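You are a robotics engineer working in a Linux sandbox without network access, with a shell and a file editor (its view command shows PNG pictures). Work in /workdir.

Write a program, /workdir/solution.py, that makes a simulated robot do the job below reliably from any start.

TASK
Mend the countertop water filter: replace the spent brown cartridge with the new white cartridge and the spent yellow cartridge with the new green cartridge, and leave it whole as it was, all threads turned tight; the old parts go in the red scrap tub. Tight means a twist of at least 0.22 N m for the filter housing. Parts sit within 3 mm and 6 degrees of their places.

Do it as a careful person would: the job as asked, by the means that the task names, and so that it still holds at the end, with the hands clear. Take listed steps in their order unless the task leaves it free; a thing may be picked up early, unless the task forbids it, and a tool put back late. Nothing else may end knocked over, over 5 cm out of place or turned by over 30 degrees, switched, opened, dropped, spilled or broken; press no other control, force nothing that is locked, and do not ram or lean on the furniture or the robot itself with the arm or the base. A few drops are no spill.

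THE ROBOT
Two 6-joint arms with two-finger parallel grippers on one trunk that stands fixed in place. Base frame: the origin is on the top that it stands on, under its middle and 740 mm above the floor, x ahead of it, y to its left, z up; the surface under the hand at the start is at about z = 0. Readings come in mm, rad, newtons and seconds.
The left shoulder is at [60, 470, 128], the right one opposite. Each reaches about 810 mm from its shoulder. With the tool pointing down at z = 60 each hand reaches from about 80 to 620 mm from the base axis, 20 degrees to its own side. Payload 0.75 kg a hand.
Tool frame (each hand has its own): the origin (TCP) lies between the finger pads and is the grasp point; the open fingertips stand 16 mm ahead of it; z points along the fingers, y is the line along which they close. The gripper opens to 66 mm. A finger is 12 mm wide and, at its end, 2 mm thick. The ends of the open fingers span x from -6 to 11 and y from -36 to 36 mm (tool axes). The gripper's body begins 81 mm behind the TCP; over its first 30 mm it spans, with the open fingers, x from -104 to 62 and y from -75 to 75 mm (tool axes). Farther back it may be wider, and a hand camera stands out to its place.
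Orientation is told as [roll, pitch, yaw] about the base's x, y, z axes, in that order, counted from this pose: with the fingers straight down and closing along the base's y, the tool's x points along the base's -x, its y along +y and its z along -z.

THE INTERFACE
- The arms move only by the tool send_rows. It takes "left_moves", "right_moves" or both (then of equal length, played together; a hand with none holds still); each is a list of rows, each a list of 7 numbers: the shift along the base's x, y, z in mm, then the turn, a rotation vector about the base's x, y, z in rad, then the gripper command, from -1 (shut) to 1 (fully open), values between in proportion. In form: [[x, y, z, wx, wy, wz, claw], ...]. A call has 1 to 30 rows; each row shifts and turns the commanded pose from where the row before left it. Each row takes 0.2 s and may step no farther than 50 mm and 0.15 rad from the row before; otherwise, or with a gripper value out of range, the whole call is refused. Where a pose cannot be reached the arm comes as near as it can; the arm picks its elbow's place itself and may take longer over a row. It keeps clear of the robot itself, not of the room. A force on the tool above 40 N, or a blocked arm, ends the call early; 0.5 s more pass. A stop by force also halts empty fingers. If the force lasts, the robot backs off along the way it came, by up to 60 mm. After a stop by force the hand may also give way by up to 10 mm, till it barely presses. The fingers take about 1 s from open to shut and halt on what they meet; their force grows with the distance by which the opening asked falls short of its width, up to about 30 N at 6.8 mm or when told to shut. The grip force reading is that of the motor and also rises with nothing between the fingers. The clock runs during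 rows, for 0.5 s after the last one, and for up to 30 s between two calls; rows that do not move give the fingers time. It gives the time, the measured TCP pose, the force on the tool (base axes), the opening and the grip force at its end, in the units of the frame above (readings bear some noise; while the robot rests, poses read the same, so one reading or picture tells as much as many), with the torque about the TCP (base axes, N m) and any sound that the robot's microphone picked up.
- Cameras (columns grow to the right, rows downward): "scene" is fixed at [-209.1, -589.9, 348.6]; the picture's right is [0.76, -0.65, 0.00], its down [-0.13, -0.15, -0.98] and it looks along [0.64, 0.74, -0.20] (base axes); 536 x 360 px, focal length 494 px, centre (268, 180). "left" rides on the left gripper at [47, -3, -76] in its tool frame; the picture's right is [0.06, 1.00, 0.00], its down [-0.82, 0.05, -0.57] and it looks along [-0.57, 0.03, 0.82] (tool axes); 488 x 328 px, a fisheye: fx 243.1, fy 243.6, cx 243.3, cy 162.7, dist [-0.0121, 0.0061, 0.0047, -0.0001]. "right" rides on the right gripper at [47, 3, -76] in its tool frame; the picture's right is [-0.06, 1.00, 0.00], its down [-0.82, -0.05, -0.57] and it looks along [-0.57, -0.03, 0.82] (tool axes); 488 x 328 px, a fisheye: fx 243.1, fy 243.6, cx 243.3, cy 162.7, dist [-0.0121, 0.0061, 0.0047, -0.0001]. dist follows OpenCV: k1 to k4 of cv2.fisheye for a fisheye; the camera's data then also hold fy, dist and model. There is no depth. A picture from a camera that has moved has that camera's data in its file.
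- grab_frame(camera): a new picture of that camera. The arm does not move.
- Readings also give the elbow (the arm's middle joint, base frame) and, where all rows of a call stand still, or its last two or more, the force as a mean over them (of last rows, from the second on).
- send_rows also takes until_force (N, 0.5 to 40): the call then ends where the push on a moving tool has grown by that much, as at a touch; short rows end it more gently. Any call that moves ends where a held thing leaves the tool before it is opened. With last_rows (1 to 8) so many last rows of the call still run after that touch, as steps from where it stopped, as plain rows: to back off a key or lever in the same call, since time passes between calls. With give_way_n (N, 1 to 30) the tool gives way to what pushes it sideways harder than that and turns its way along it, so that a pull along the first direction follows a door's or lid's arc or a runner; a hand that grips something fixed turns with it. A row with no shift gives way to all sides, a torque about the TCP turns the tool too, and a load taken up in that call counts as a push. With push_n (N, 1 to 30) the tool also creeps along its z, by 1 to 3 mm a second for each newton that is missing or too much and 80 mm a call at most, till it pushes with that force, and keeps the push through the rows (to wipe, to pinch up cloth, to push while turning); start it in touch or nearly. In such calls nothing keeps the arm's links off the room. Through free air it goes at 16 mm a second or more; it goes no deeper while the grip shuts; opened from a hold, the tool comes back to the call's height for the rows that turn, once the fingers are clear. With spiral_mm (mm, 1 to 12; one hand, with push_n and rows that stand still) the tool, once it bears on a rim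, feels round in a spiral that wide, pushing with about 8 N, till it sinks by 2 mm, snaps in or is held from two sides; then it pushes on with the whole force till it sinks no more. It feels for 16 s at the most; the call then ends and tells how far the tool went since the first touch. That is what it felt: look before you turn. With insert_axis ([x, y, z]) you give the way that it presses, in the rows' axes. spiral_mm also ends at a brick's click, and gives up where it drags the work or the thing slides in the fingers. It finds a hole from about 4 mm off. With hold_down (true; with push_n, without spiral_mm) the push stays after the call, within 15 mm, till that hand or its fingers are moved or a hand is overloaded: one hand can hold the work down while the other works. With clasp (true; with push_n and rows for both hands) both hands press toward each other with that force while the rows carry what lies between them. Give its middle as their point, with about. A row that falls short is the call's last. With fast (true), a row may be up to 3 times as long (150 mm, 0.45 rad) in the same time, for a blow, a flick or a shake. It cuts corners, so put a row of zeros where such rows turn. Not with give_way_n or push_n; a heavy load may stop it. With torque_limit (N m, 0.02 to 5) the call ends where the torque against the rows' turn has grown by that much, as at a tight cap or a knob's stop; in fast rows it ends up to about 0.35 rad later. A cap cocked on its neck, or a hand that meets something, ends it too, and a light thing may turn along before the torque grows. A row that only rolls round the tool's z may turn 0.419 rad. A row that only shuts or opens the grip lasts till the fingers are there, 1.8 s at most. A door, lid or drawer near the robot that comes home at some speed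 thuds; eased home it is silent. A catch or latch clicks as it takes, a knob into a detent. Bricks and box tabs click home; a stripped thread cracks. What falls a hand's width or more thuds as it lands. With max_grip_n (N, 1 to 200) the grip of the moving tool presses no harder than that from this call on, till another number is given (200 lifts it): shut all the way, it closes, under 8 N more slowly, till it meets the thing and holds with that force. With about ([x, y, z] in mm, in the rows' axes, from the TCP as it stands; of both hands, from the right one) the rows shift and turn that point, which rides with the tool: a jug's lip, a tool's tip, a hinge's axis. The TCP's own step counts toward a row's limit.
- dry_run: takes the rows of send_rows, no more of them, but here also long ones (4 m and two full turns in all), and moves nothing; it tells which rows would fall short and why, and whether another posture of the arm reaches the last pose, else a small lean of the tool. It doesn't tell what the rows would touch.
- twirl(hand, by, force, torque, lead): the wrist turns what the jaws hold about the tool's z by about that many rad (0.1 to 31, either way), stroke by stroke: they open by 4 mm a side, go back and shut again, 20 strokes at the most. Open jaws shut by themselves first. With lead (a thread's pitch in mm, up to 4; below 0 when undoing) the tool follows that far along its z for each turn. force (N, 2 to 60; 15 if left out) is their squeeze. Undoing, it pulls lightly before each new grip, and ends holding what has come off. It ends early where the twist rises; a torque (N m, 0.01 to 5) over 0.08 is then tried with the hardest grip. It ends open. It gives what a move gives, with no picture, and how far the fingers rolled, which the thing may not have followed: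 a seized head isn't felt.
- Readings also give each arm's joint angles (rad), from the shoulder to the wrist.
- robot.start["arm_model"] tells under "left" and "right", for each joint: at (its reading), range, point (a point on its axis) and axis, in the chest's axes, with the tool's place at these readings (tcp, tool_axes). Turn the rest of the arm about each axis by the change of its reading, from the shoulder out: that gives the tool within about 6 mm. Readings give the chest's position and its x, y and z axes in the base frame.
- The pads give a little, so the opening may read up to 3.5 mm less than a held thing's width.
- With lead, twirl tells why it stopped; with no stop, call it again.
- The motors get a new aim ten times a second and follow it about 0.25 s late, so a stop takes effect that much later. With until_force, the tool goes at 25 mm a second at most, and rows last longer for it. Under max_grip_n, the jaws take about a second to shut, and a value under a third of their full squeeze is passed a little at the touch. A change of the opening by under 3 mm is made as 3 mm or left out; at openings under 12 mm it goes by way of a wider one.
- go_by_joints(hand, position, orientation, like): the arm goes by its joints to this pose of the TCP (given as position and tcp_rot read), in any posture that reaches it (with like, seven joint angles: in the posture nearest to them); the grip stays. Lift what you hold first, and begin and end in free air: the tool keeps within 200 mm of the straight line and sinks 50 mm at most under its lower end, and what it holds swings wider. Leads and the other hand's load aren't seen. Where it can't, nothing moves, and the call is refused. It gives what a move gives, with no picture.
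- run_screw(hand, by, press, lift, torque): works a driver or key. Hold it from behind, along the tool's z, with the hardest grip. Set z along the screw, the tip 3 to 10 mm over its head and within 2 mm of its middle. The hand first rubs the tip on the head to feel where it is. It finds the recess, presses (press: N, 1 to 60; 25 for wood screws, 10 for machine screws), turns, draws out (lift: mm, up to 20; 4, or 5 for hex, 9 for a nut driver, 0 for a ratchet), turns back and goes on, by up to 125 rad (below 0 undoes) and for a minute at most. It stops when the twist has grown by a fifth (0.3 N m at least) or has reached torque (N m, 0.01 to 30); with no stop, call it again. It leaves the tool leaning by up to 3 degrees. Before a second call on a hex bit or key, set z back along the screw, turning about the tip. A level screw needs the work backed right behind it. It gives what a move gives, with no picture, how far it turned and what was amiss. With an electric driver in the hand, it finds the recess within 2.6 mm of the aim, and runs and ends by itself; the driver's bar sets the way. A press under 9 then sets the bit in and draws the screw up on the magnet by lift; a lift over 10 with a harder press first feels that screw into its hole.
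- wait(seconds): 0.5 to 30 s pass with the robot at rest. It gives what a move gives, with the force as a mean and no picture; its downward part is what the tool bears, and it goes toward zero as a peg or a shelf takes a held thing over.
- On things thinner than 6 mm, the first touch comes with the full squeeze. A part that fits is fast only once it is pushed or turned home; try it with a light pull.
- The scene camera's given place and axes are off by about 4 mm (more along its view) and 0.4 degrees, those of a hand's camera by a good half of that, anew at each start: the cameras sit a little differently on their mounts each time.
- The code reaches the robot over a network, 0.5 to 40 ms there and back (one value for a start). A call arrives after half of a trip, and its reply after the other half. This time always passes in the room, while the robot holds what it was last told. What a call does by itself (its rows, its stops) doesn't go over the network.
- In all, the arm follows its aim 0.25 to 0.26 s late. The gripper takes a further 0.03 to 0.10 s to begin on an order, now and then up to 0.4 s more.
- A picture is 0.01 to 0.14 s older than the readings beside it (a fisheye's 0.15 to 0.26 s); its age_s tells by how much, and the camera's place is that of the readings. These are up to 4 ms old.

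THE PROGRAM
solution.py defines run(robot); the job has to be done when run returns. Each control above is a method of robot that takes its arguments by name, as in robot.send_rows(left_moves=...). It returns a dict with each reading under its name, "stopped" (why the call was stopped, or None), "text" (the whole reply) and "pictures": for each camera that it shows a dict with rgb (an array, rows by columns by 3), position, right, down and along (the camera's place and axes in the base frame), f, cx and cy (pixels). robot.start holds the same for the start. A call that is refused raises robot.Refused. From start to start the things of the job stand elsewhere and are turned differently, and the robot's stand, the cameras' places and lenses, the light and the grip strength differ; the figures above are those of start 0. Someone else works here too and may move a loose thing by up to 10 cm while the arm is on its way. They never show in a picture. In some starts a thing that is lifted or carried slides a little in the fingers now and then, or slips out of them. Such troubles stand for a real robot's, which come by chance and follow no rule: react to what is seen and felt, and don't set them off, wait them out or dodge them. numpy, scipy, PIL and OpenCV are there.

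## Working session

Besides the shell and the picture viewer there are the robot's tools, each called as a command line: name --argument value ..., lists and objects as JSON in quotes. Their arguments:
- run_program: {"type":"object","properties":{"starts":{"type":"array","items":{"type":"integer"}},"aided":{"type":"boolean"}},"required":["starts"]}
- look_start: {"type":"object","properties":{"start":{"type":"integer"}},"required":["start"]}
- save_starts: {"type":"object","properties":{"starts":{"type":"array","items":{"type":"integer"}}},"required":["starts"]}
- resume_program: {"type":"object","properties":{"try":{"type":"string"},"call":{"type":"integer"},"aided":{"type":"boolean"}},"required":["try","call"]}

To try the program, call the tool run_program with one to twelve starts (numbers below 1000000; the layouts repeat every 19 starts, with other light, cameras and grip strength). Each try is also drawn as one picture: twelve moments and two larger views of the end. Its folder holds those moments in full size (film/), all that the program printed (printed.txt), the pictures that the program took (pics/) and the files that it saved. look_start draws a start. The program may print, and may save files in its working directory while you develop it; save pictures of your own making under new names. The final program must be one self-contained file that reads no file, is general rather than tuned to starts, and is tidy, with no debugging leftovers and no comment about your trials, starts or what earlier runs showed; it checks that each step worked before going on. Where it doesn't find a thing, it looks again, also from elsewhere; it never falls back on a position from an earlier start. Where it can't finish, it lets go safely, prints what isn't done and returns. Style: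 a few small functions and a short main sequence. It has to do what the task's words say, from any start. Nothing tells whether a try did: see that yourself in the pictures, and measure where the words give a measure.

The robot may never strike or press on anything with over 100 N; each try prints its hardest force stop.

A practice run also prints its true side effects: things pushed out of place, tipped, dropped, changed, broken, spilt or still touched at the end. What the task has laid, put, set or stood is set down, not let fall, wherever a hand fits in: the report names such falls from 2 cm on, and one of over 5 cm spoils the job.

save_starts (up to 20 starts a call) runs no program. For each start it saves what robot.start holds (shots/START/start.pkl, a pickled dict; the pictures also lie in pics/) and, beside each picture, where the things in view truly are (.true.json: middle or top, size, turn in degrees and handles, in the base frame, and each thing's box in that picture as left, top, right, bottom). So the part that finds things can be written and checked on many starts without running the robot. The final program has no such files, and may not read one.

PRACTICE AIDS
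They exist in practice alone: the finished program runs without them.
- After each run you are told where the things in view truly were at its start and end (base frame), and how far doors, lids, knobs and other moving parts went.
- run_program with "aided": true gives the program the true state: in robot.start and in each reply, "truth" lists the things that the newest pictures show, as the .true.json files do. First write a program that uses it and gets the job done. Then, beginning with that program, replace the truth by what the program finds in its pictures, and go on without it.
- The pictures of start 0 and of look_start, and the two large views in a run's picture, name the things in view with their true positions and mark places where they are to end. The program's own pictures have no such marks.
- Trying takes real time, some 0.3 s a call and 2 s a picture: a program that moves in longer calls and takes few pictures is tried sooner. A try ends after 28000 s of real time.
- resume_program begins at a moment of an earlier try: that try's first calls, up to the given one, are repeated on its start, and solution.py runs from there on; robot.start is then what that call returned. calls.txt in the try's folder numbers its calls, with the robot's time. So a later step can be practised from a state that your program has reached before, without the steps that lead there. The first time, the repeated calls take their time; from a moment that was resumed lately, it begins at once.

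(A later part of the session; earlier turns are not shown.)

```bash
cd /workdir && cat src/7_skills.py src/9_dev.py
```

```text
# ---------------------------------------------------------------- handling

UPRIGHT = (0,)   # angles between the fingers and the axis of what they grip
FOR_LAYING = (0.65, -0.65, 0.95, -0.95, 1.3, -1.3)
ANYHOW = (0, 0.25, -0.25, 0.5, -0.5, 0.95, -0.95, 1.57, -1.57)


def opening_for(thing):
    return min(OPEN, 2 * thing.radius + 20)


def best_grasp(world, arm, thing, angles):
    """The best tool pose to take a thing at one of some angles to its axis, or None."""
    poses, costs, lying = [], [], thing.axis[2] < 0.7
    for angle in angles:
        axis = np.array([np.sin(angle), 0, -np.cos(angle)])
        hold = UP * (6 if lying and thing.colour else 0) - axis * (thing.length - GRIP_DEPTH), axis
        poses += tool_poses(thing.foot, thing.axis, hold)
        costs += [25 * (abs(angle) - angles[0])] * (len(poses) - len(costs))
    inside = [one for one in world.things() if thing.socket and one.socket == thing.socket]
    index, room = choose(world, arm, poses, lambda R: -60 * R[:, 2], thing, *inside,
                         opening=opening_for(thing), costs=np.array(costs))
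    return poses[index] if room > 3 else None


def approach(world, arm, thing, angles):
    """Bring the open fingers round a thing, looking at it again from close by."""
    rest(world, world.other(arm))
    grasp, foot, axis = best_grasp(world, arm, thing, angles), thing.foot, thing.axis
    if grasp is None:
        raise Trouble(f"the {arm.side} hand can't get at the {thing.name}")
    R, p = grasp
    if arm.opening != opening_for(thing):
        arm.grip(opening_for(thing))
    travel(world, arm, R, p - 60 * R[:, 2])
    track_filter(world, arm) if thing.socket else track(world, arm, thing)
    turn = rot(np.cross(axis, thing.axis))
    R, p = turn @ R, thing.foot + turn @ (p - foot)
    arm.line(R, p - 38 * R[:, 2])
    arm.settle(R, p - 38 * R[:, 2], 1.5)
    arm.line(R, p)
    if norm(arm.pose()[1] - p) > 10:
        thing.lost = not thing.socket
        raise Trouble(f"the {arm.side} fingers don't get round the {thing.name}")
    arm.settle(R, p)


def close_on(arm, thing):
    arm.grip(0.0)
    if not arm.holds(thing):
        thing.lost, thing.socket = True, None
        raise Trouble(f"the {arm.side} hand has missed the {thing.name}")


def lift(arm, thing, height):
    """Raise a gripped thing straight up till its foot is at a height."""
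    R, p = arm.pose()
    axis = unit(thing.axis @ R * [1, 0, 1])
    middle = (thing.at(1) - thing.axis * GRIP_DEPTH - p) @ R * [1, 0, 1]
    arm.held, thing.in_hand = thing, (middle - axis * (thing.length - GRIP_DEPTH), axis)
    thing.socket, thing.rise = None, 0.0
    arm.line(R, p + UP * (height - arm.tip_place[2]), 10.0)
    look(arm)


def let_go(arm, opening=OPEN):
    """Open the fingers where they are and draw the hand back."""
    thing, (R, p) = arm.held, arm.pose()
    if thing:
        thing.foot, thing.axis = arm.tip_place, R @ thing.in_hand[1]
        arm.held = thing.in_hand = None
    arm.relax()
    arm.grip(opening)
    arm.line(R, p - 62 * R[:, 2])


def pick(world, arm, thing, angles):
    approach(world, arm, thing, angles)
    close_on(arm, thing)
    lift(arm, thing, thing.foot[2] + 40)


def best_release(world, arm, goals, *ignored, costs=None):
    """The best of some goal poses (foot, axis) for the held thing, and the tool's pose for it."""
    options = [(index, pose) for index, goal in enumerate(goals) for pose in tool_poses(*goal, arm.held.in_hand)]
    costs = np.linspace(0, 4, len(goals)) if costs is None else costs
    best, room = choose(world, arm, [pose for _, pose in options], lambda R: UP * 40, *ignored,
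                        opening=opening_for(arm.held), costs=np.array([costs[index] for index, _ in options]))
    if room < -8:
        raise Trouble(f"there is no room to set the {arm.held.name} down")
    return goals[options[best][0]], options[best][1]


def aim(arm, R, foot, axis):
    """The tool pose nearest to R that puts the held thing at a pose."""
    R = rot(np.cross(R @ arm.held.in_hand[1], axis)) @ R
    return R, foot - R @ arm.tip


def park(world, arm, *arms):
    """Set the held thing on the table, upright if the grip allows, within reach of some arms."""
    thing = arm.held
    spots = free_spots(world, thing, arm.tip_place * [1, 1, 0], arm, *arms)
    goals = [(spot, UP) for spot in spots]
    if thing.in_hand[1][2] > -0.5:
        goals = [(spot + UP * thing.radius - axis * thing.length / 2, axis) for spot in spots
                 for axis in [unit((arm.shoulder - spot) * [1, 1, 0])]]
    (foot, axis), (R, p) = best_release(world, arm, goals)
    travel(world, arm, R, p + UP * 40)
    look(arm)
    R, p = aim(arm, R, foot, axis)
    arm.line(R, p + UP * 5, 10.0)
    if arm.lower(foot[2]) > 14:
        for other in world.things():
            other.lost |= other is not thing and not other.socket and norm(other.foot - foot) < 160
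        raise Trouble(f"the {thing.name} doesn't come to rest on the table")
    let_go(arm, opening_for(thing))
    track(world, arm, thing)


def fetch(world, arm, thing, angles=UPRIGHT):
    """Get a thing into a hand; it is first stood up, or passed on by the other arm, if need be."""
    for _ in range(5):
        if arm.held is thing and (angles != UPRIGHT or thing.in_hand[1][2] < -0.97):
            return
        for one in world.arms:
            if one.held:
                park(world, one, arm)
        ways = [(arm, angles)] + [(one, ANYHOW[:count]) for count in (1, 7, 9) for one in (world.other(arm), arm)]
        way = next((way for way in ways if best_grasp(world, way[0], thing, way[1])), None)
        if way is None:
            break
        pick(world, way[0], thing, way[1])
    raise Trouble(f"the {arm.side} hand can't get at the {thing.name}")


def bring_home(world, arm, key, heights):
    """Hold a thing over its socket at each of some heights, aiming it anew by a picture."""
    def over(height):
        return aim(arm, R, world.seat(key, arm.held) * [1, 1, 0] + UP * height, UP)

    inside = [one for one in world.things() if one.socket == key]
    _, (R, _) = best_release(world, arm, [(world.seat(key, arm.held) + UP * 20, UP)], *inside)
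    travel(world, arm, *over(heights[0]))
    for height in heights[1:]:
        track_filter(world, arm)
        arm.settle(*over(arm.tip_place[2]), 1.5)
        arm.line(*over(height), 10.0)
    track_filter(world, arm)
    arm.settle(*over(arm.tip_place[2]), 0.5)
    arm.line(*over(NECK_TOP - 4), 5.0, learn=False)


# ---------------------------------------------------------------- threads

def regrip(arm, housing, way):
    """Open, turn the hand back to the start of a stroke (1 tightens, -1 undoes) and grip again."""
    if arm.opening < OPEN:
        arm.grip(OPEN)
    arm.roll(-way * arm.spin * STROKE / 2)
    close_on(arm, housing)


def twist(arm, angle, **options):
    """Turn the gripped housing along its thread (above 0 tightens). Gives the angle turned."""
    first = arm.angles[5]
    arm.roll(arm.command[5] + arm.spin * angle, -angle * THREAD_RISE / THREAD_TURN, **options)
    return arm.spin * (arm.angles[5] - first)


def unscrew(world, arm, housing):
    """Undo a housing and lift it off its cartridge."""
    approach(world, arm, housing, UPRIGHT)
    for _ in range(int(THREAD_TURN / STROKE) + 1):
        regrip(arm, housing, -1)
        rise = min(THREAD_RISE - housing.rise, STROKE * THREAD_RISE / THREAD_TURN)
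        if not arm.roll(-arm.spin * STROKE / 2, rise + 0.5) or abs(arm.torque) > 0.4:
            raise Trouble(f"the {housing.name} doesn't turn freely")
        housing.rise += rise
        world.set_filter(world.filter)
    lift(arm, housing, BASE_TOP + CARTRIDGE[1] + 10)


def screw_down(arm, housing):
    """Turn a housing that sits on its thread till it meets the seal. Gives the angle turned."""
    turned = 0.0
    while turned < THREAD_TURN + STROKE:
        regrip(arm, housing, 1)
        brisk = np.clip(THREAD_TURN - 1.0 - turned, 0, STROKE)
        for angle, step in ((brisk, 0.38), (STROKE - brisk, 0.08)):
            turned += twist(arm, angle, step=step, torque_limit=0.25) if angle else 0
            if arm.reply["stopped"]:
                return turned
    raise Trouble(f"the {housing.name} doesn't take its thread")


def tighten(arm, housing):
    for _ in range(8):
        twist(arm, 0.04)
        if arm.torque > TIGHT:
            return
    raise Trouble(f"the {housing.name} doesn't get tight")


# ---------------------------------------------------------------- the job

def open_housing(world, arm, key):
    """Unscrew a housing and stand it on the table."""
    if world.housings[key].socket:
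        unscrew(world, arm, world.housings[key])
    if arm.held:
        park(world, arm)


def lies_in_tub(world, thing):
    return thing.in_hand is None and world.in_tub(thing.at(0.5)[None, :2])[0]


def discard(world, thing):
    """Lay a spent cartridge in the tub, to one side, so that the other has room."""
    if lies_in_tub(world, thing):
        return
    arm, goals, tilt = world.nearest(world.tub), [], 0.33
    fetch(world, arm, thing, FOR_LAYING)
    places = lattice([-26, -18, -9, 0, 9, 18, 26], [0, np.pi])
    for across, heading in places:
        axis = level(world.tub[2] + heading) * np.cos(tilt) + UP * np.sin(tilt)
        middle = placed(world.tub, [0, across, TUB_FLOOR + thing.radius * np.cos(tilt)])
        goals.append((middle - axis * [1, 1, 0] * (thing.length / 2 + 8), axis))
    _, (R, p) = best_release(world, arm, goals, costs=0.8 * abs(abs(places[:, 0]) - 18))
    travel(world, arm, R, p + UP * 60)
    check_tub(world, arm)
    arm.line(R, p * [1, 1, 0] + UP * (TUB_FLOOR + thing.radius + 9), 8.0, learn=False)   # it pivots till it lies
    let_go(arm, 2 * thing.radius + 9)
    thing.axis = unit(thing.axis * [1, 1, 0])
    track(world, arm, thing)
    if not lies_in_tub(world, thing):
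        raise Trouble(f"the {thing.name} isn't in the tub")


def insert(world, arm, thing, key):
    """Seat a new cartridge in an open socket."""
    if thing.socket == key:
        return
    fetch(world, arm, thing)
    bring_home(world, arm, key, [NECK_TOP + 26, NECK_TOP + 7])
    if arm.lower(BASE_TOP) > 6:
        raise Trouble(f"the {thing.name} doesn't go into its socket")
    let_go(arm, opening_for(thing))
    thing.socket = key
    if rate_in_socket(world, [track_filter(world, arm)], thing, key) < SEEN - 0.1:
        thing.lost, thing.socket = True, None
        raise Trouble(f"the {thing.name} isn't seen in its socket")


def close_housing(world, arm, key):
    """Put a housing over its cartridge and screw it tight."""
    housing = world.housings[key]
    if housing.socket:
        unscrew(world, arm, housing)
    fetch(world, arm, housing)
    bring_home(world, arm, key, [BASE_TOP + CARTRIDGE[1] + 12, NECK_TOP + 9])
    if arm.lower(SEAL_TOP + THREAD_RISE) > 10:
        raise Trouble(f"the {housing.name} doesn't go down to its thread")
    arm.relax()
    arm.held = housing.in_hand = None
    housing.socket, housing.rise = key, THREAD_RISE / 2
    if screw_down(arm, housing) < THREAD_TURN - 3:
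        raise Trouble(f"the {housing.name} jams on its thread")
    tighten(arm, housing)
    housing.rise = 0.0
    let_go(arm)
    track_filter(world, arm)


def recover(world):
    """After a mishap, bring each hand into free air and note what it has lost."""
    for arm in world.arms:
        thing = arm.held
        if thing and arm.holds(thing):
            R, p = arm.pose()
            clear = 40 if world.floor(arm.tip_place[None, :2])[0] < BASE_TOP else BASE_TOP + CARTRIDGE[1] + 10
            arm.line(R, p + UP * max(0, clear - arm.tip_place[2]), 10.0)
        elif thing or arm.pose()[1][2] < 175:
            if thing:
                thing.lost = True
            let_go(arm, opening_for(thing) if thing else max(arm.opening, min(OPEN, arm.gap + 20)))


def attempt(world, step, *arguments):
    """Do a step, starting it anew after each mishap. True if it got done."""
    for count in range(8):
        try:
            if count:
                recover(world)
            if world.tub is not None and step is not survey:
                locate(world)
            step(world, *arguments)
            return True
        except world.mishaps as mishap:
            print("Mishap:", mishap)
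    return False


def clear_hands(world):
    """Set down what is still held and take both arms away."""
    for arm in world.arms:
        if arm.held:
            park(world, arm)
    for arm in world.arms:
        rest(world, arm)


def run(robot):
    world = World(robot)
    steps = [("find the things", survey)]
    for arm, spent, new in zip(world.arms, ("brown", "yellow"), ("white", "green")):
        steps += [(f"take the housing off the {spent} cartridge", open_housing, arm, spent),
                  (f"lay the {spent} cartridge in the tub", discard, world.cartridges[spent]),
                  (f"seat the {new} cartridge", insert, arm, world.cartridges[new], spent),
                  (f"screw the housing tight over the {new} cartridge", close_housing, arm, spent)]
    while steps and attempt(world, *steps[0][1:]):
        steps.pop(0)
    if world.tub is not None and not attempt(world, clear_hands):
        steps.append(("take the hands clear",))
    print("Not done: " + "; ".join(step[0] for step in steps) if steps else "The filter is mended.")


# ================================================================ DEV TAIL
import pickle, traceback, time as _time, copy as _copy
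np.set_printoptions(precision=1, suppress=True, linewidth=220)
LOG = []; CUR = {}; OUT = []
def say(*a):
    OUT.append(f"[{len(LOG)} t={CUR.get('t',0):.0f}] " + ' '.join(str(x) for x in a))
_print = print
def print(*a):
    say('PRINT', *a); _print(*a)
def _strip(r):
    r = dict(r)
    if r.get('pictures'): r['pictures'] = {k: {a: b for a, b in v.items() if a != 'rgb'} for k, v in r['pictures'].items()}
    return r
class Proxy:
    def __init__(s, robot): s.robot = robot; s.start = robot.start; s.Refused = robot.Refused
    def __getattr__(s, name):
        def call(**k):
            r = getattr(s.robot, name)(**k); LOG.append((name, k, _strip(r))); CUR['t'] = r.get('time_s', CUR.get('t', 0))
            if r.get('truth'): CUR['truth'] = r['truth']
            extra = ' | '.join(l for l in r['text'].split('\n') if not l.startswith(('time_s', 'left_', 'right_', 'chest', 'left joints', 'right joints', 'head pan', 'stops so far')))
            if name != 'grab_frame' and (r['stopped'] or extra.strip()): say('   !', name, r['stopped'], extra[:300])
            return r
        return call
def _truth(thing):
    nm = {'brown': 'spent brown cartridge', 'yellow': 'spent yellow cartridge'}.get(thing.colour, f'{thing.colour} cartridge') if thing.colour else 'filter housing'
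    c = [t for t in CUR.get('truth', []) if t['name'] == nm and 'centre' in t]
    if not c or thing.foot is None: return ''
    t = min(c, key=lambda t: norm(np.array(t['centre']) - thing.at(.5)))
    return f"est {thing.at(.5)} tilt {np.degrees(np.arccos(np.clip(thing.axis[2],-1,1))):.1f} err {thing.at(.5) - t['centre']} truetilt {t['tilt']}"
def _snap(kind, **k):
    w = CUR['world']
    SNAP.append(dict(kind=kind, call=len(LOG), filter=_copy.copy(w.filter), tub=_copy.copy(w.tub), back=w.back, cal=[a.calibration.copy() for a in w.arms],
        held=[a.held and a.held.name for a in w.arms], things={t.name: (_copy.copy(t.foot), _copy.copy(t.axis), t.socket, t.in_hand, t.lost, t.rise) for t in (*w.housings.values(), *w.cartridges.values())}, truth=CUR.get('truth'), **k))
SNAP = []
def _trace(name, after=None, before=None):
    f = globals()[name]
    def g(*a, **k):
        if before: before(*a)
        r = f(*a, **k)
        if after: after(r, *a)
        return r
    globals()[name] = g
def _ft():
    w = CUR['world']; c = [t for t in CUR.get('truth', []) if t['name'] == 'black cartridge']
    return f"filter {w.filter[:2]} {np.degrees(w.filter[2]):.1f} fit {CUR['fit'][0]}/{CUR['fit'][1]:.2f}" + (f" err {w.filter[:2] - c[0]['centre'][:2]}" if c else '')
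def _nm(a): return ' '.join(getattr(x, 'side', None) or getattr(x, 'name', None) or x for x in a if isinstance(x, (Arm, Thing, str)))
for _n in ('survey', 'open_housing', 'discard', 'insert', 'close_housing', 'pick', 'park', 'recover', 'let_go', 'unscrew', 'search'):
    if _n in globals(): _trace(_n, before=lambda *a, _n=_n: (say('>>', _n, _nm(a)), _snap(_n)))
_trace('adjust', lambda r, w, views, matches, *a: CUR.update(fit=((abs(r) < 1.8).sum(), (abs(r) < 1.8).sum() / max(1, sum(m[3] for m in matches)))))
_trace('align_filter', lambda r, w, views, *a: say('    align', len(views), r, _ft()))
_trace('find_loose', lambda r, w, views, t, rad: say('    find_loose', t.name, len(views), rad, r, t.socket, _truth(t)), lambda w, views, t, rad: _snap('relocate', thing=t.name, views=[v.call for v in views], radius=rad))
_trace('find_thing', lambda r, w, views, t, m, rad, ly: (rad == 20 and _snap('track', thing=t.name, views=[v.call for v in views], middle=m, lying=ly), say('    see', t.name, f'{r[0]:.2f}', 'lying' if ly else 'standing', rad, r[1])))
_trace('track', lambda r, w, a, t: say('    track', t.name, _truth(t)))
_trace('find_slab', lambda r, v, c, *a: say('    slab', c, f'{r[1]:.2f}'))
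_trace('rate_in_socket', lambda r, w, v, t, k: say('    in_socket', t.name, k, f'{r:.2f}'))
_trace('path_margin', lambda r, *a: CUR.update(margin=max(r, CUR.get('margin', -99))))
_trace('travel', lambda r, *a: CUR['margin'] < 0 and say('    margin', f"{CUR['margin']:.0f}"), lambda *a: CUR.update(margin=-99))
_trace('screw_down', lambda r, *a: say('    screw_down', f'{r:.2f}'))
_trace('twist', lambda r, arm, angle: angle < 0.1 and say('    tighten', f'{r:.3f}', arm.reply[arm.side + '_ft_torque'][2], arm.gap))
_trace('measure_hold', lambda r, v, t: say('    hold', t.name, f'{r:.2f}', t.in_hand[0], f'{np.degrees(np.arctan2(t.in_hand[1][0], -t.in_hand[1][2])):.1f}', 'gap', v.arm.gap, _truth(t)), lambda v, t: _snap('hold', thing=t.name, views=[v.call]))
_trace('find_tub', lambda r, w, views: say('    tub', len(views), r, w.tub, [(t['centre'], t['yaw']) for t in CUR.get('truth', []) if 'tub' in t['name'] and 'centre' in t]))
_trace('choose', lambda r, w, arm, poses, *a: say('    choose', arm.side, len(poses), r[0], f'room {r[1]:.0f}'))
_look = Arm.look
def _look2(s):
    v = _look(s); v.call = len(LOG); _snap('look', side=s.side); return v
Arm.look = _look2
_W = World.__init__
def _W2(s, robot): CUR['world'] = s; _W(s, robot)
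World.__init__ = _W2
def _armtrace(name):
    f = getattr(Arm, name)
    def g(s, *a, **k):
        n = len(LOG); r = f(s, *a, **k); R, p = s.pose(); rp = s.reply
        miss = f'miss {p + R @ s.tip - a[1] - a[0] @ s.tip} {np.degrees(norm(unrot(R @ a[0].T)[:2])):.1f}' if name in ('settle', 'line') else ''
        say('      ', name, s.side[0], len(LOG) - n, 'p', p, 'tip z %.1f' % (p + R @ s.tip)[2], miss, 'F', rp[s.side + '_force'], 'T', rp[s.side + '_ft_torque'], 'j6 %.2f gap %.1f' % (s.angles[5], s.gap), r if r is not None else '')
        return r
    setattr(Arm, name, g)
for _n in ('settle', 'line', 'lower', 'roll', 'grip', 'swing'): _armtrace(_n)
_run = run
def run(robot):
    t0 = _time.process_time()
    try: _run(Proxy(robot))
    except Exception:
        say(traceback.format_exc()); _print(traceback.format_exc()[-900:])
    _print('calls', len(LOG), 'time', CUR.get('t'), 'cpu %.0f' % (_time.process_time() - t0))
    pickle.dump((robot.start, LOG, SNAP), open('log.pkl', 'wb')); open('trace.txt', 'w').write('\n'.join(OUT) + '\n')
```

```bash
cd /workdir && cat src/4_world.py src/5_moves.py src/6_looks.py
```

```text
# ---------------------------------------------------------------- what stands where

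class World:
    """The arms and all that is known about the things on the table."""

    def __init__(self, robot):
        self.arms = [Arm(robot, side) for side in ("left", "right")]
        self.mishaps = Trouble, robot.Refused
        self.filter = self.tub = self.back = None
        self.housings = {key: Thing(f"housing of the {key} cartridge", HOUSING) for key in SOCKETS}
        self.cartridges = {key: Thing(f"{key} cartridge", CARTRIDGE, colour=key)
                           for key in (*SOCKETS, "white", "green")}
        for key in SOCKETS:
            for thing in (self.housings[key], self.cartridges[key]):
                thing.socket, thing.lost = key, False
        lean = unit(np.array([-0.38, 0, 1]))
        self.fixtures = [Thing("mast foot", (49, 48), np.zeros(3)), Thing("mast joint", (38, 110), np.zeros(3)),
                         Thing("mast", (20, 520), UP * 100, lean)]
        self.fixtures += [Thing("arm foot", (110, 130), arm.shoulder * [1, 1, 0]) for arm in self.arms]

    def other(self, arm):
        return self.arms[arm is self.arms[0]]

    def nearest(self, place):
        return min(self.arms, key=lambda arm: norm(arm.shoulder[:2] - place[:2]))

    def things(self):
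        return [t for t in (*self.housings.values(), *self.cartridges.values()) if t.foot is not None]

    def seat(self, key, thing):
        """Where a thing's foot lies when it is home in a socket."""
        return placed(self.filter, [0, SOCKETS[key], BASE_TOP if thing.colour else SEAL_TOP])

    def set_filter(self, pose):
        self.filter = pose
        for thing in (*self.housings.values(), *self.cartridges.values()):
            if thing.socket and thing.in_hand is None:
                thing.foot, thing.axis = self.seat(thing.socket, thing) + UP * thing.rise, UP

    def filled(self, key):
        return any(one.socket == key for one in self.cartridges.values())

    def sealed(self):
        """Places along the filter of the cartridges that still stand as they were made."""
        return [y for key, y in SOCKETS.items() if self.cartridges[key].socket and self.housings[key].socket
                and self.housings[key].in_hand is None]

    def screens(self):
        return [t for t in self.things() if t.in_hand is None and not (t.colour and t.socket
                                                                       and self.housings[t.socket].socket)]

    def in_tub(self, places):
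        local = relative(self.tub, np.c_[places, np.zeros(len(places))])
        return (abs(local[:, :2]) < TUB_SIZE[:2] / 2).all(1)

    def floor(self, places):
        """The height of what a thing would rest on."""
        local = relative(self.filter, np.c_[places, np.zeros(len(places))])[:, :2] - [0, np.mean(BASE_ENDS)]
        on_base = (abs(local) < [BASE_HALF_WIDTH - 5, np.ptp(BASE_ENDS) / 2 - 5]).all(1)
        return np.maximum(self.in_tub(places) * TUB_FLOOR, on_base * BASE_TOP)

    def vacant(self, points, *ignored):
        """How far points are from all that stands on the table."""
        others = [t for t in self.things() + self.fixtures if t not in ignored and t.in_hand is None and not t.lost]
        distances = [thing.distance(points) for thing in others]
        local = relative(self.filter, points)
        for middle, half in (([0, np.mean(BASE_ENDS), 19], [55, np.ptp(BASE_ENDS) / 2, 19]), ([0, 144, 19], [7, 10, 7]),
                             ([0, SPOUT_Y, 110], [7, 7, 70]), ([0, SPOUT_Y - 40, 180], [8, 42, 29]),
                             ([140, SPOUT_Y - 5, 13], [45, 150, 14])):   # base, inlet, spout, seal board
            distances.append(box_distance(abs(local - middle) - half))
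        local = relative(self.tub, points)
        wall = abs((abs(local[..., :2]) - TUB_SIZE[:2] / 2 + 2).max(-1)) - 2
        distances.append(box_distance(np.stack([wall, local[..., 2] - TUB_SIZE[2]], -1)))
        leaflet = self.back + 0.4 * points[..., 2] - points[..., 0]   # it leans back behind the work
        distances.append(box_distance(np.stack([leaflet, points[..., 2] - 270], -1)))
        return np.min(distances, axis=0)


# ---------------------------------------------------------------- planning moves

def outline(arm, opening):
    """Points on the hand and on what it holds, in the tool's frame."""
    back, wide, out, side = lattice(np.linspace(0, 1, 8), [0, 1], [0, 1], [-1, 1]).T
    fingers = np.c_[np.where(wide, 11 + 10 * back, -6 - 18 * back), side * (opening / 2 + 1 + 41 * back * out),
                    15 - 96 * back]
    body = lattice(np.linspace(-104, 62, 7), np.linspace(-75, 75, 7), [-81, -111])
    camera = lattice([45, 72], [-22, 0, 22], [-62, -90])
    wrist = (45 * level(np.arange(8) * np.pi / 4) - UP * np.array([150, 200])[:, None, None]).reshape(-1, 3)
    points = [fingers, body, camera, wrist]
    if arm.held:
        foot, axis = arm.held.in_hand
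        ring = arm.held.radius * level(np.arange(8) * np.pi / 4) @ frame(axis).T
        points += [foot + ring + axis * along for along in np.linspace(0, arm.held.length, 5)]
    return np.vstack(points)


def clearance(world, arm, postures, *ignored, opening=None):
    """How far the arm and its load stay from everything, for each posture."""
    R, p, _, joints = arm.chain(np.array(postures))
    points = outline(arm, opening or arm.gap) @ R.transpose(0, 2, 1) + p[:, None]
    forearm = np.linspace(joints[:, 2], joints[:, 4], 8, axis=1)
    return np.minimum(world.vacant(points, *ignored).min(1), world.vacant(forearm).min(1) - 40)


def hand_height(arm, R):
    """How far the lowest point of the hand or its load lies under the TCP."""
    return -(outline(arm, arm.gap) @ R[2]).min()


def frame(axis, side=np.array([0.0, 1.0, 0.0])):
    """Axes with z along an axis and y nearest to a side."""
    across = unit(np.cross(side, axis))
    return np.stack([across, np.cross(axis, across), axis], 1)


def tool_poses(foot, axis, hold, spins=24):
    """The tool's poses from above that put a thing, held in a given way, at a pose."""
    upright = axis[2] > 0.9
    own = frame(axis) if upright else frame(axis, unit(np.cross(UP, axis)))
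    turns = np.linspace(0, 2 * np.pi, spins if upright else 2, endpoint=False)
    return [(R, foot - R @ hold[0]) for R in own @ rot(np.outer(turns, UP)) @ frame(hold[1]).T if R[2, 2] < -0.45]


def choose(world, arm, poses, way, *ignored, opening=None, costs=0.0):
    """The index of the roomiest of some tool poses, and its room; way(R) leads from each into free air."""
    rooms, scores = np.full((2, len(poses)), -np.inf)
    body = outline(arm, OPEN)
    body = body[body[:, 2] < -40]
    for index, (R, p) in enumerate(poses):
        q = arm.solve(R, p)
        near = None if q is None else arm.reach(R, p + way(R), q, 0.12)
        if near is not None and abs(q[5]) < 2.8:
            low = body @ R[2] + p[2]
            rooms[index] = min(low.min(), *clearance(world, arm, np.linspace(q, near, 4), *ignored, opening=opening))
            facing = -R[:, 0] @ level(world.filter[2])   # from the labels' side the camera sees the most
            scores[index] = min(rooms[index], 12) + 0.1 * min(rooms[index], 50) + 3 * facing - 2 * abs(q[3])
    best = np.argmax(scores - costs) if poses else None
    return best, rooms[best] if poses else -np.inf


def path_margin(world, arm, path):
    """By how much a path beats the room that it should have; near its ends, their room will do."""
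    postures = np.vstack([path[0]] + [np.linspace(a, b, count + 1)[1:] for a, b, count in zip(path, path[1:], (5, 24, 5))])
    rooms, places = clearance(world, arm, postures), arm.pose(postures)[1]
    wanted = [rooms[end] - 2 + 0.25 * np.maximum(norm(places - places[end]) - 50, 0) for end in (0, -1)]
    return (rooms - np.minimum(np.minimum(*wanted), 25)).min()


def travel(world, arm, R, p):
    """Bring the tool to a pose: up, across and down, clear of everything."""
    arm.sync()
    ends, best = [(arm.pose(), arm.q), ((R, p), arm.reach(R, p))], (-np.inf, None)
    if ends[1][1] is None:
        raise Trouble(f"a place is out of the {arm.side} arm's reach")
    for height, pull in sorted(lattice([45, 85, 130, 175, 225, 280][0 if arm.held else 2:], [0, 50, 110]).tolist(), key=sum):
        vias = []
        for (axes, place), q in ends:
            rise = max(0, height + hand_height(arm, axes) - place[2])
            vias.append(arm.reach(axes, place + UP * rise + unit((arm.shoulder - place) * [1, 1, 0]) * pull, q))
        if all(via is not None for via in vias):
            path = [arm.q, *vias, ends[1][1]]
            best = max(best, (path_margin(world, arm, path), path), key=lambda found: found[0])
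            if best[0] >= 0:
                break
    if best[0] < -15:
        raise Trouble(f"the {arm.side} arm has no clear way")
    for straight, q in zip((True, False, True), best[1][1:]):
        if abs(q - arm.q).max() > 0.03:
            arm.line(*arm.pose(q)) if straight else arm.swing(q)


def rest(world, arm):
    """Take an arm out of the way."""
    place = arm.shoulder * [1, 0.9, 0] + [200, 0, 290]
    if norm(arm.pose()[1] - place) > 40:
        travel(world, arm, DOWN, place)


def free_spots(world, thing, near, *arms):
    """Good places on the table to stand a thing, within reach of some arms, the best first."""
    spots = lattice(np.arange(10, 400, 12.0), np.arange(-360, 361, 12.0), [0.0])
    room = np.min([world.vacant(spots + UP * z, thing) for z in (20, 100)], axis=0) - thing.radius
    score = np.minimum(room, 70) - 0.08 * norm(spots - near)
    for arm in arms:
        out = norm((spots - arm.shoulder)[:, :2])
        score -= 0.5 * np.maximum(out - 520, 0) + np.maximum(260 - out, 0)
    usable = (room > 20) & ~world.in_tub(spots[:, :2])
    return [spots[index] for index in peaks(spots, (score + 1000) * usable, 4, 40.0)]


# ---------------------------------------------------------------- looking

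def look(arm):
    """A picture from where the hand is; it also tells how a held thing sits."""
    view = arm.look()
    if arm.held:
        if not arm.holds(arm.held):
            raise Trouble(f"the {arm.held.name} has left the {arm.side} hand")
        measure_hold(view, arm.held)
        view.hide(arm.held)
    return view


def look_round(arm, count):
    """Pictures all round the hand, by turning its last joint."""
    views = []
    for angle in np.linspace(-1, 1, count) * np.pi * (count - 1) / count * (1 if arm.q[5] < 0 else -1):
        arm.roll(angle)
        views.append(look(arm))
    return views


def lookout(arm):
    return np.array([200, 0.4 * arm.shoulder[1], 330 if arm.held else 300])


def search(world, place, name, find):
    """Look from over a place, then from both lookouts, till find(views, radius) succeeds."""
    if place is not None:
        arm = world.nearest(place)
        rest(world, world.other(arm))
        away = (place - arm.shoulder) * [1, 1, 0]
        over = arm.shoulder * [1, 1, 0] + unit(away) * np.clip(norm(away) - 40, 250, 490) + UP * 250
        travel(world, arm, DOWN, over + UP * (30 if arm.held else 0))
        if find(look_round(arm, 6), 170):
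            return
    views = []
    for arm in world.arms:
        rest(world, world.other(arm))
        travel(world, arm, DOWN, lookout(arm))
        views += look_round(arm, 6)
    if not find(views, 450):
        raise Trouble(f"the {name} isn't in sight")


def find_tub(world, views):
    tub, score = find_slab(views, "red", TUB_SIZE[2] - 3, TUB_SIZE[:2])
    if score > 0.35:
        corners = placed(tub, lattice([-0.5, 0.5], [-0.5, 0.5], [0]) * TUB_SIZE)
        world.tub, world.back = tub, max(world.back or 0, world.filter[0] + 130, corners[:, 0].max() + 10)
    return score > 0.35


def find_loose(world, views, thing, radius):
    """Look for a thing that stands or lies near its last place, or has dropped into a socket. True if it is seen."""
    middle = np.array([200.0, 0, 0]) if radius > 400 else thing.at(0.5)
    found = [(*find_thing(world, views, thing, middle, radius, False), None)]
    for key in SOCKETS:
        if world.housings[key].socket is None and not (thing.colour and world.filled(key)):
            found.append((rate_in_socket(world, views, thing, key) + 0.05, world.seat(key, thing), UP, key))
    if max(one[0] for one in found) < SEEN + 0.08:
        found.append((*find_thing(world, views, thing, middle, radius, True), None))
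    score, *state = max(found, key=lambda one: one[0])
    if score > SEEN:
        (thing.foot, thing.axis, thing.socket), thing.lost = state, False
        if thing.socket and not thing.colour:
            thing.rise = THREAD_RISE
        world.back = max(world.back, thing.foot[0] + 40)
    return score > SEEN


def overview(world):
    """Look round from both lookouts, further places if need be, till the filter and the tub are found."""
    for offset in ([0, 0, 0], [80, 0, 0], [-60, 0, 40]):
        views = []
        for arm in world.arms:
            arm.calibration[:] = 0
            arm.sync()
            arm.line(arm.pose()[0], arm.pose()[1] * [1, 1, 0] + UP * 290)
            arm.swing(arm.reach(DOWN, lookout(arm) + offset))
        for arm in world.arms:
            views += look_round(arm, 6)
        if calibrate(world, views) and find_tub(world, views):
            return views
    raise Trouble("the filter and the tub aren't both in sight")


def survey(world):
    """Calibrate both arms and find everything on the table."""
    views, close = overview(world), []
    for arm, key in zip(world.arms[::-1], ("yellow", "brown")):
        rest(world, world.other(arm))
        travel(world, arm, DOWN, placed(world.filter, [-10, SOCKETS[key], 235]))
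        close += look_round(arm, 4)
        align_filter(world, views + close, (12, 8, 5, 3), world.arms)
    find_tub(world, views)
    for key in ("white", "green"):
        find_loose(world, views, world.cartridges[key], 450)


def locate(world):
    """Seek all things whose places aren't known."""
    for thing in (*world.housings.values(), *world.cartridges.values()):
        if thing.lost:
            search(world, None if thing.foot is None else thing.at(0.5), thing.name,
                   lambda views, radius: find_loose(world, views, thing, radius))


def track(world, arm, thing):
    """Refine a loose thing's pose by a picture from close by."""
    score, foot, axis = find_thing(world, [look(arm)], thing, thing.at(0.5), 20, thing.axis[2] < 0.7)
    if score < SEEN - 0.05:
        thing.lost = True
        raise Trouble(f"the {thing.name} isn't where it was")
    turned = thing.colour and axis @ thing.axis < 0
    thing.foot, thing.axis = (foot + axis * thing.length, -axis) if turned else (foot, axis)


def track_filter(world, arm):
    """Refine the filter's pose by a picture from close by, which is returned."""
    was, view = world.filter, look(arm)
    if not align_filter(world, [view], (8, 5, 3)):
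        world.set_filter(was)
        search(world, placed(was, [0, 0, 0]), "filter", lambda views, _: find_filter(world, views))
        raise Trouble("the filter isn't where it was")
    return view


def check_tub(world, arm):
    cells = placed(world.tub, lattice(np.linspace(-0.4, 0.4, 13), np.linspace(-0.38, 0.38, 9), [0]) * TUB_SIZE)
    views = [look(arm)]
    red, brown, yellow = (table_map(views, colour, 20, cells[:, :2]) for colour in ("red", "brown", "yellow"))
    if (np.max([red, brown, yellow], axis=0) < -0.6).sum() > 0.25 * (red > 0).sum():
        search(world, placed(world.tub, [0, 0, 0]), "tub", lambda views, _: find_tub(world, views))
        raise Trouble("the tub isn't where it was")
```

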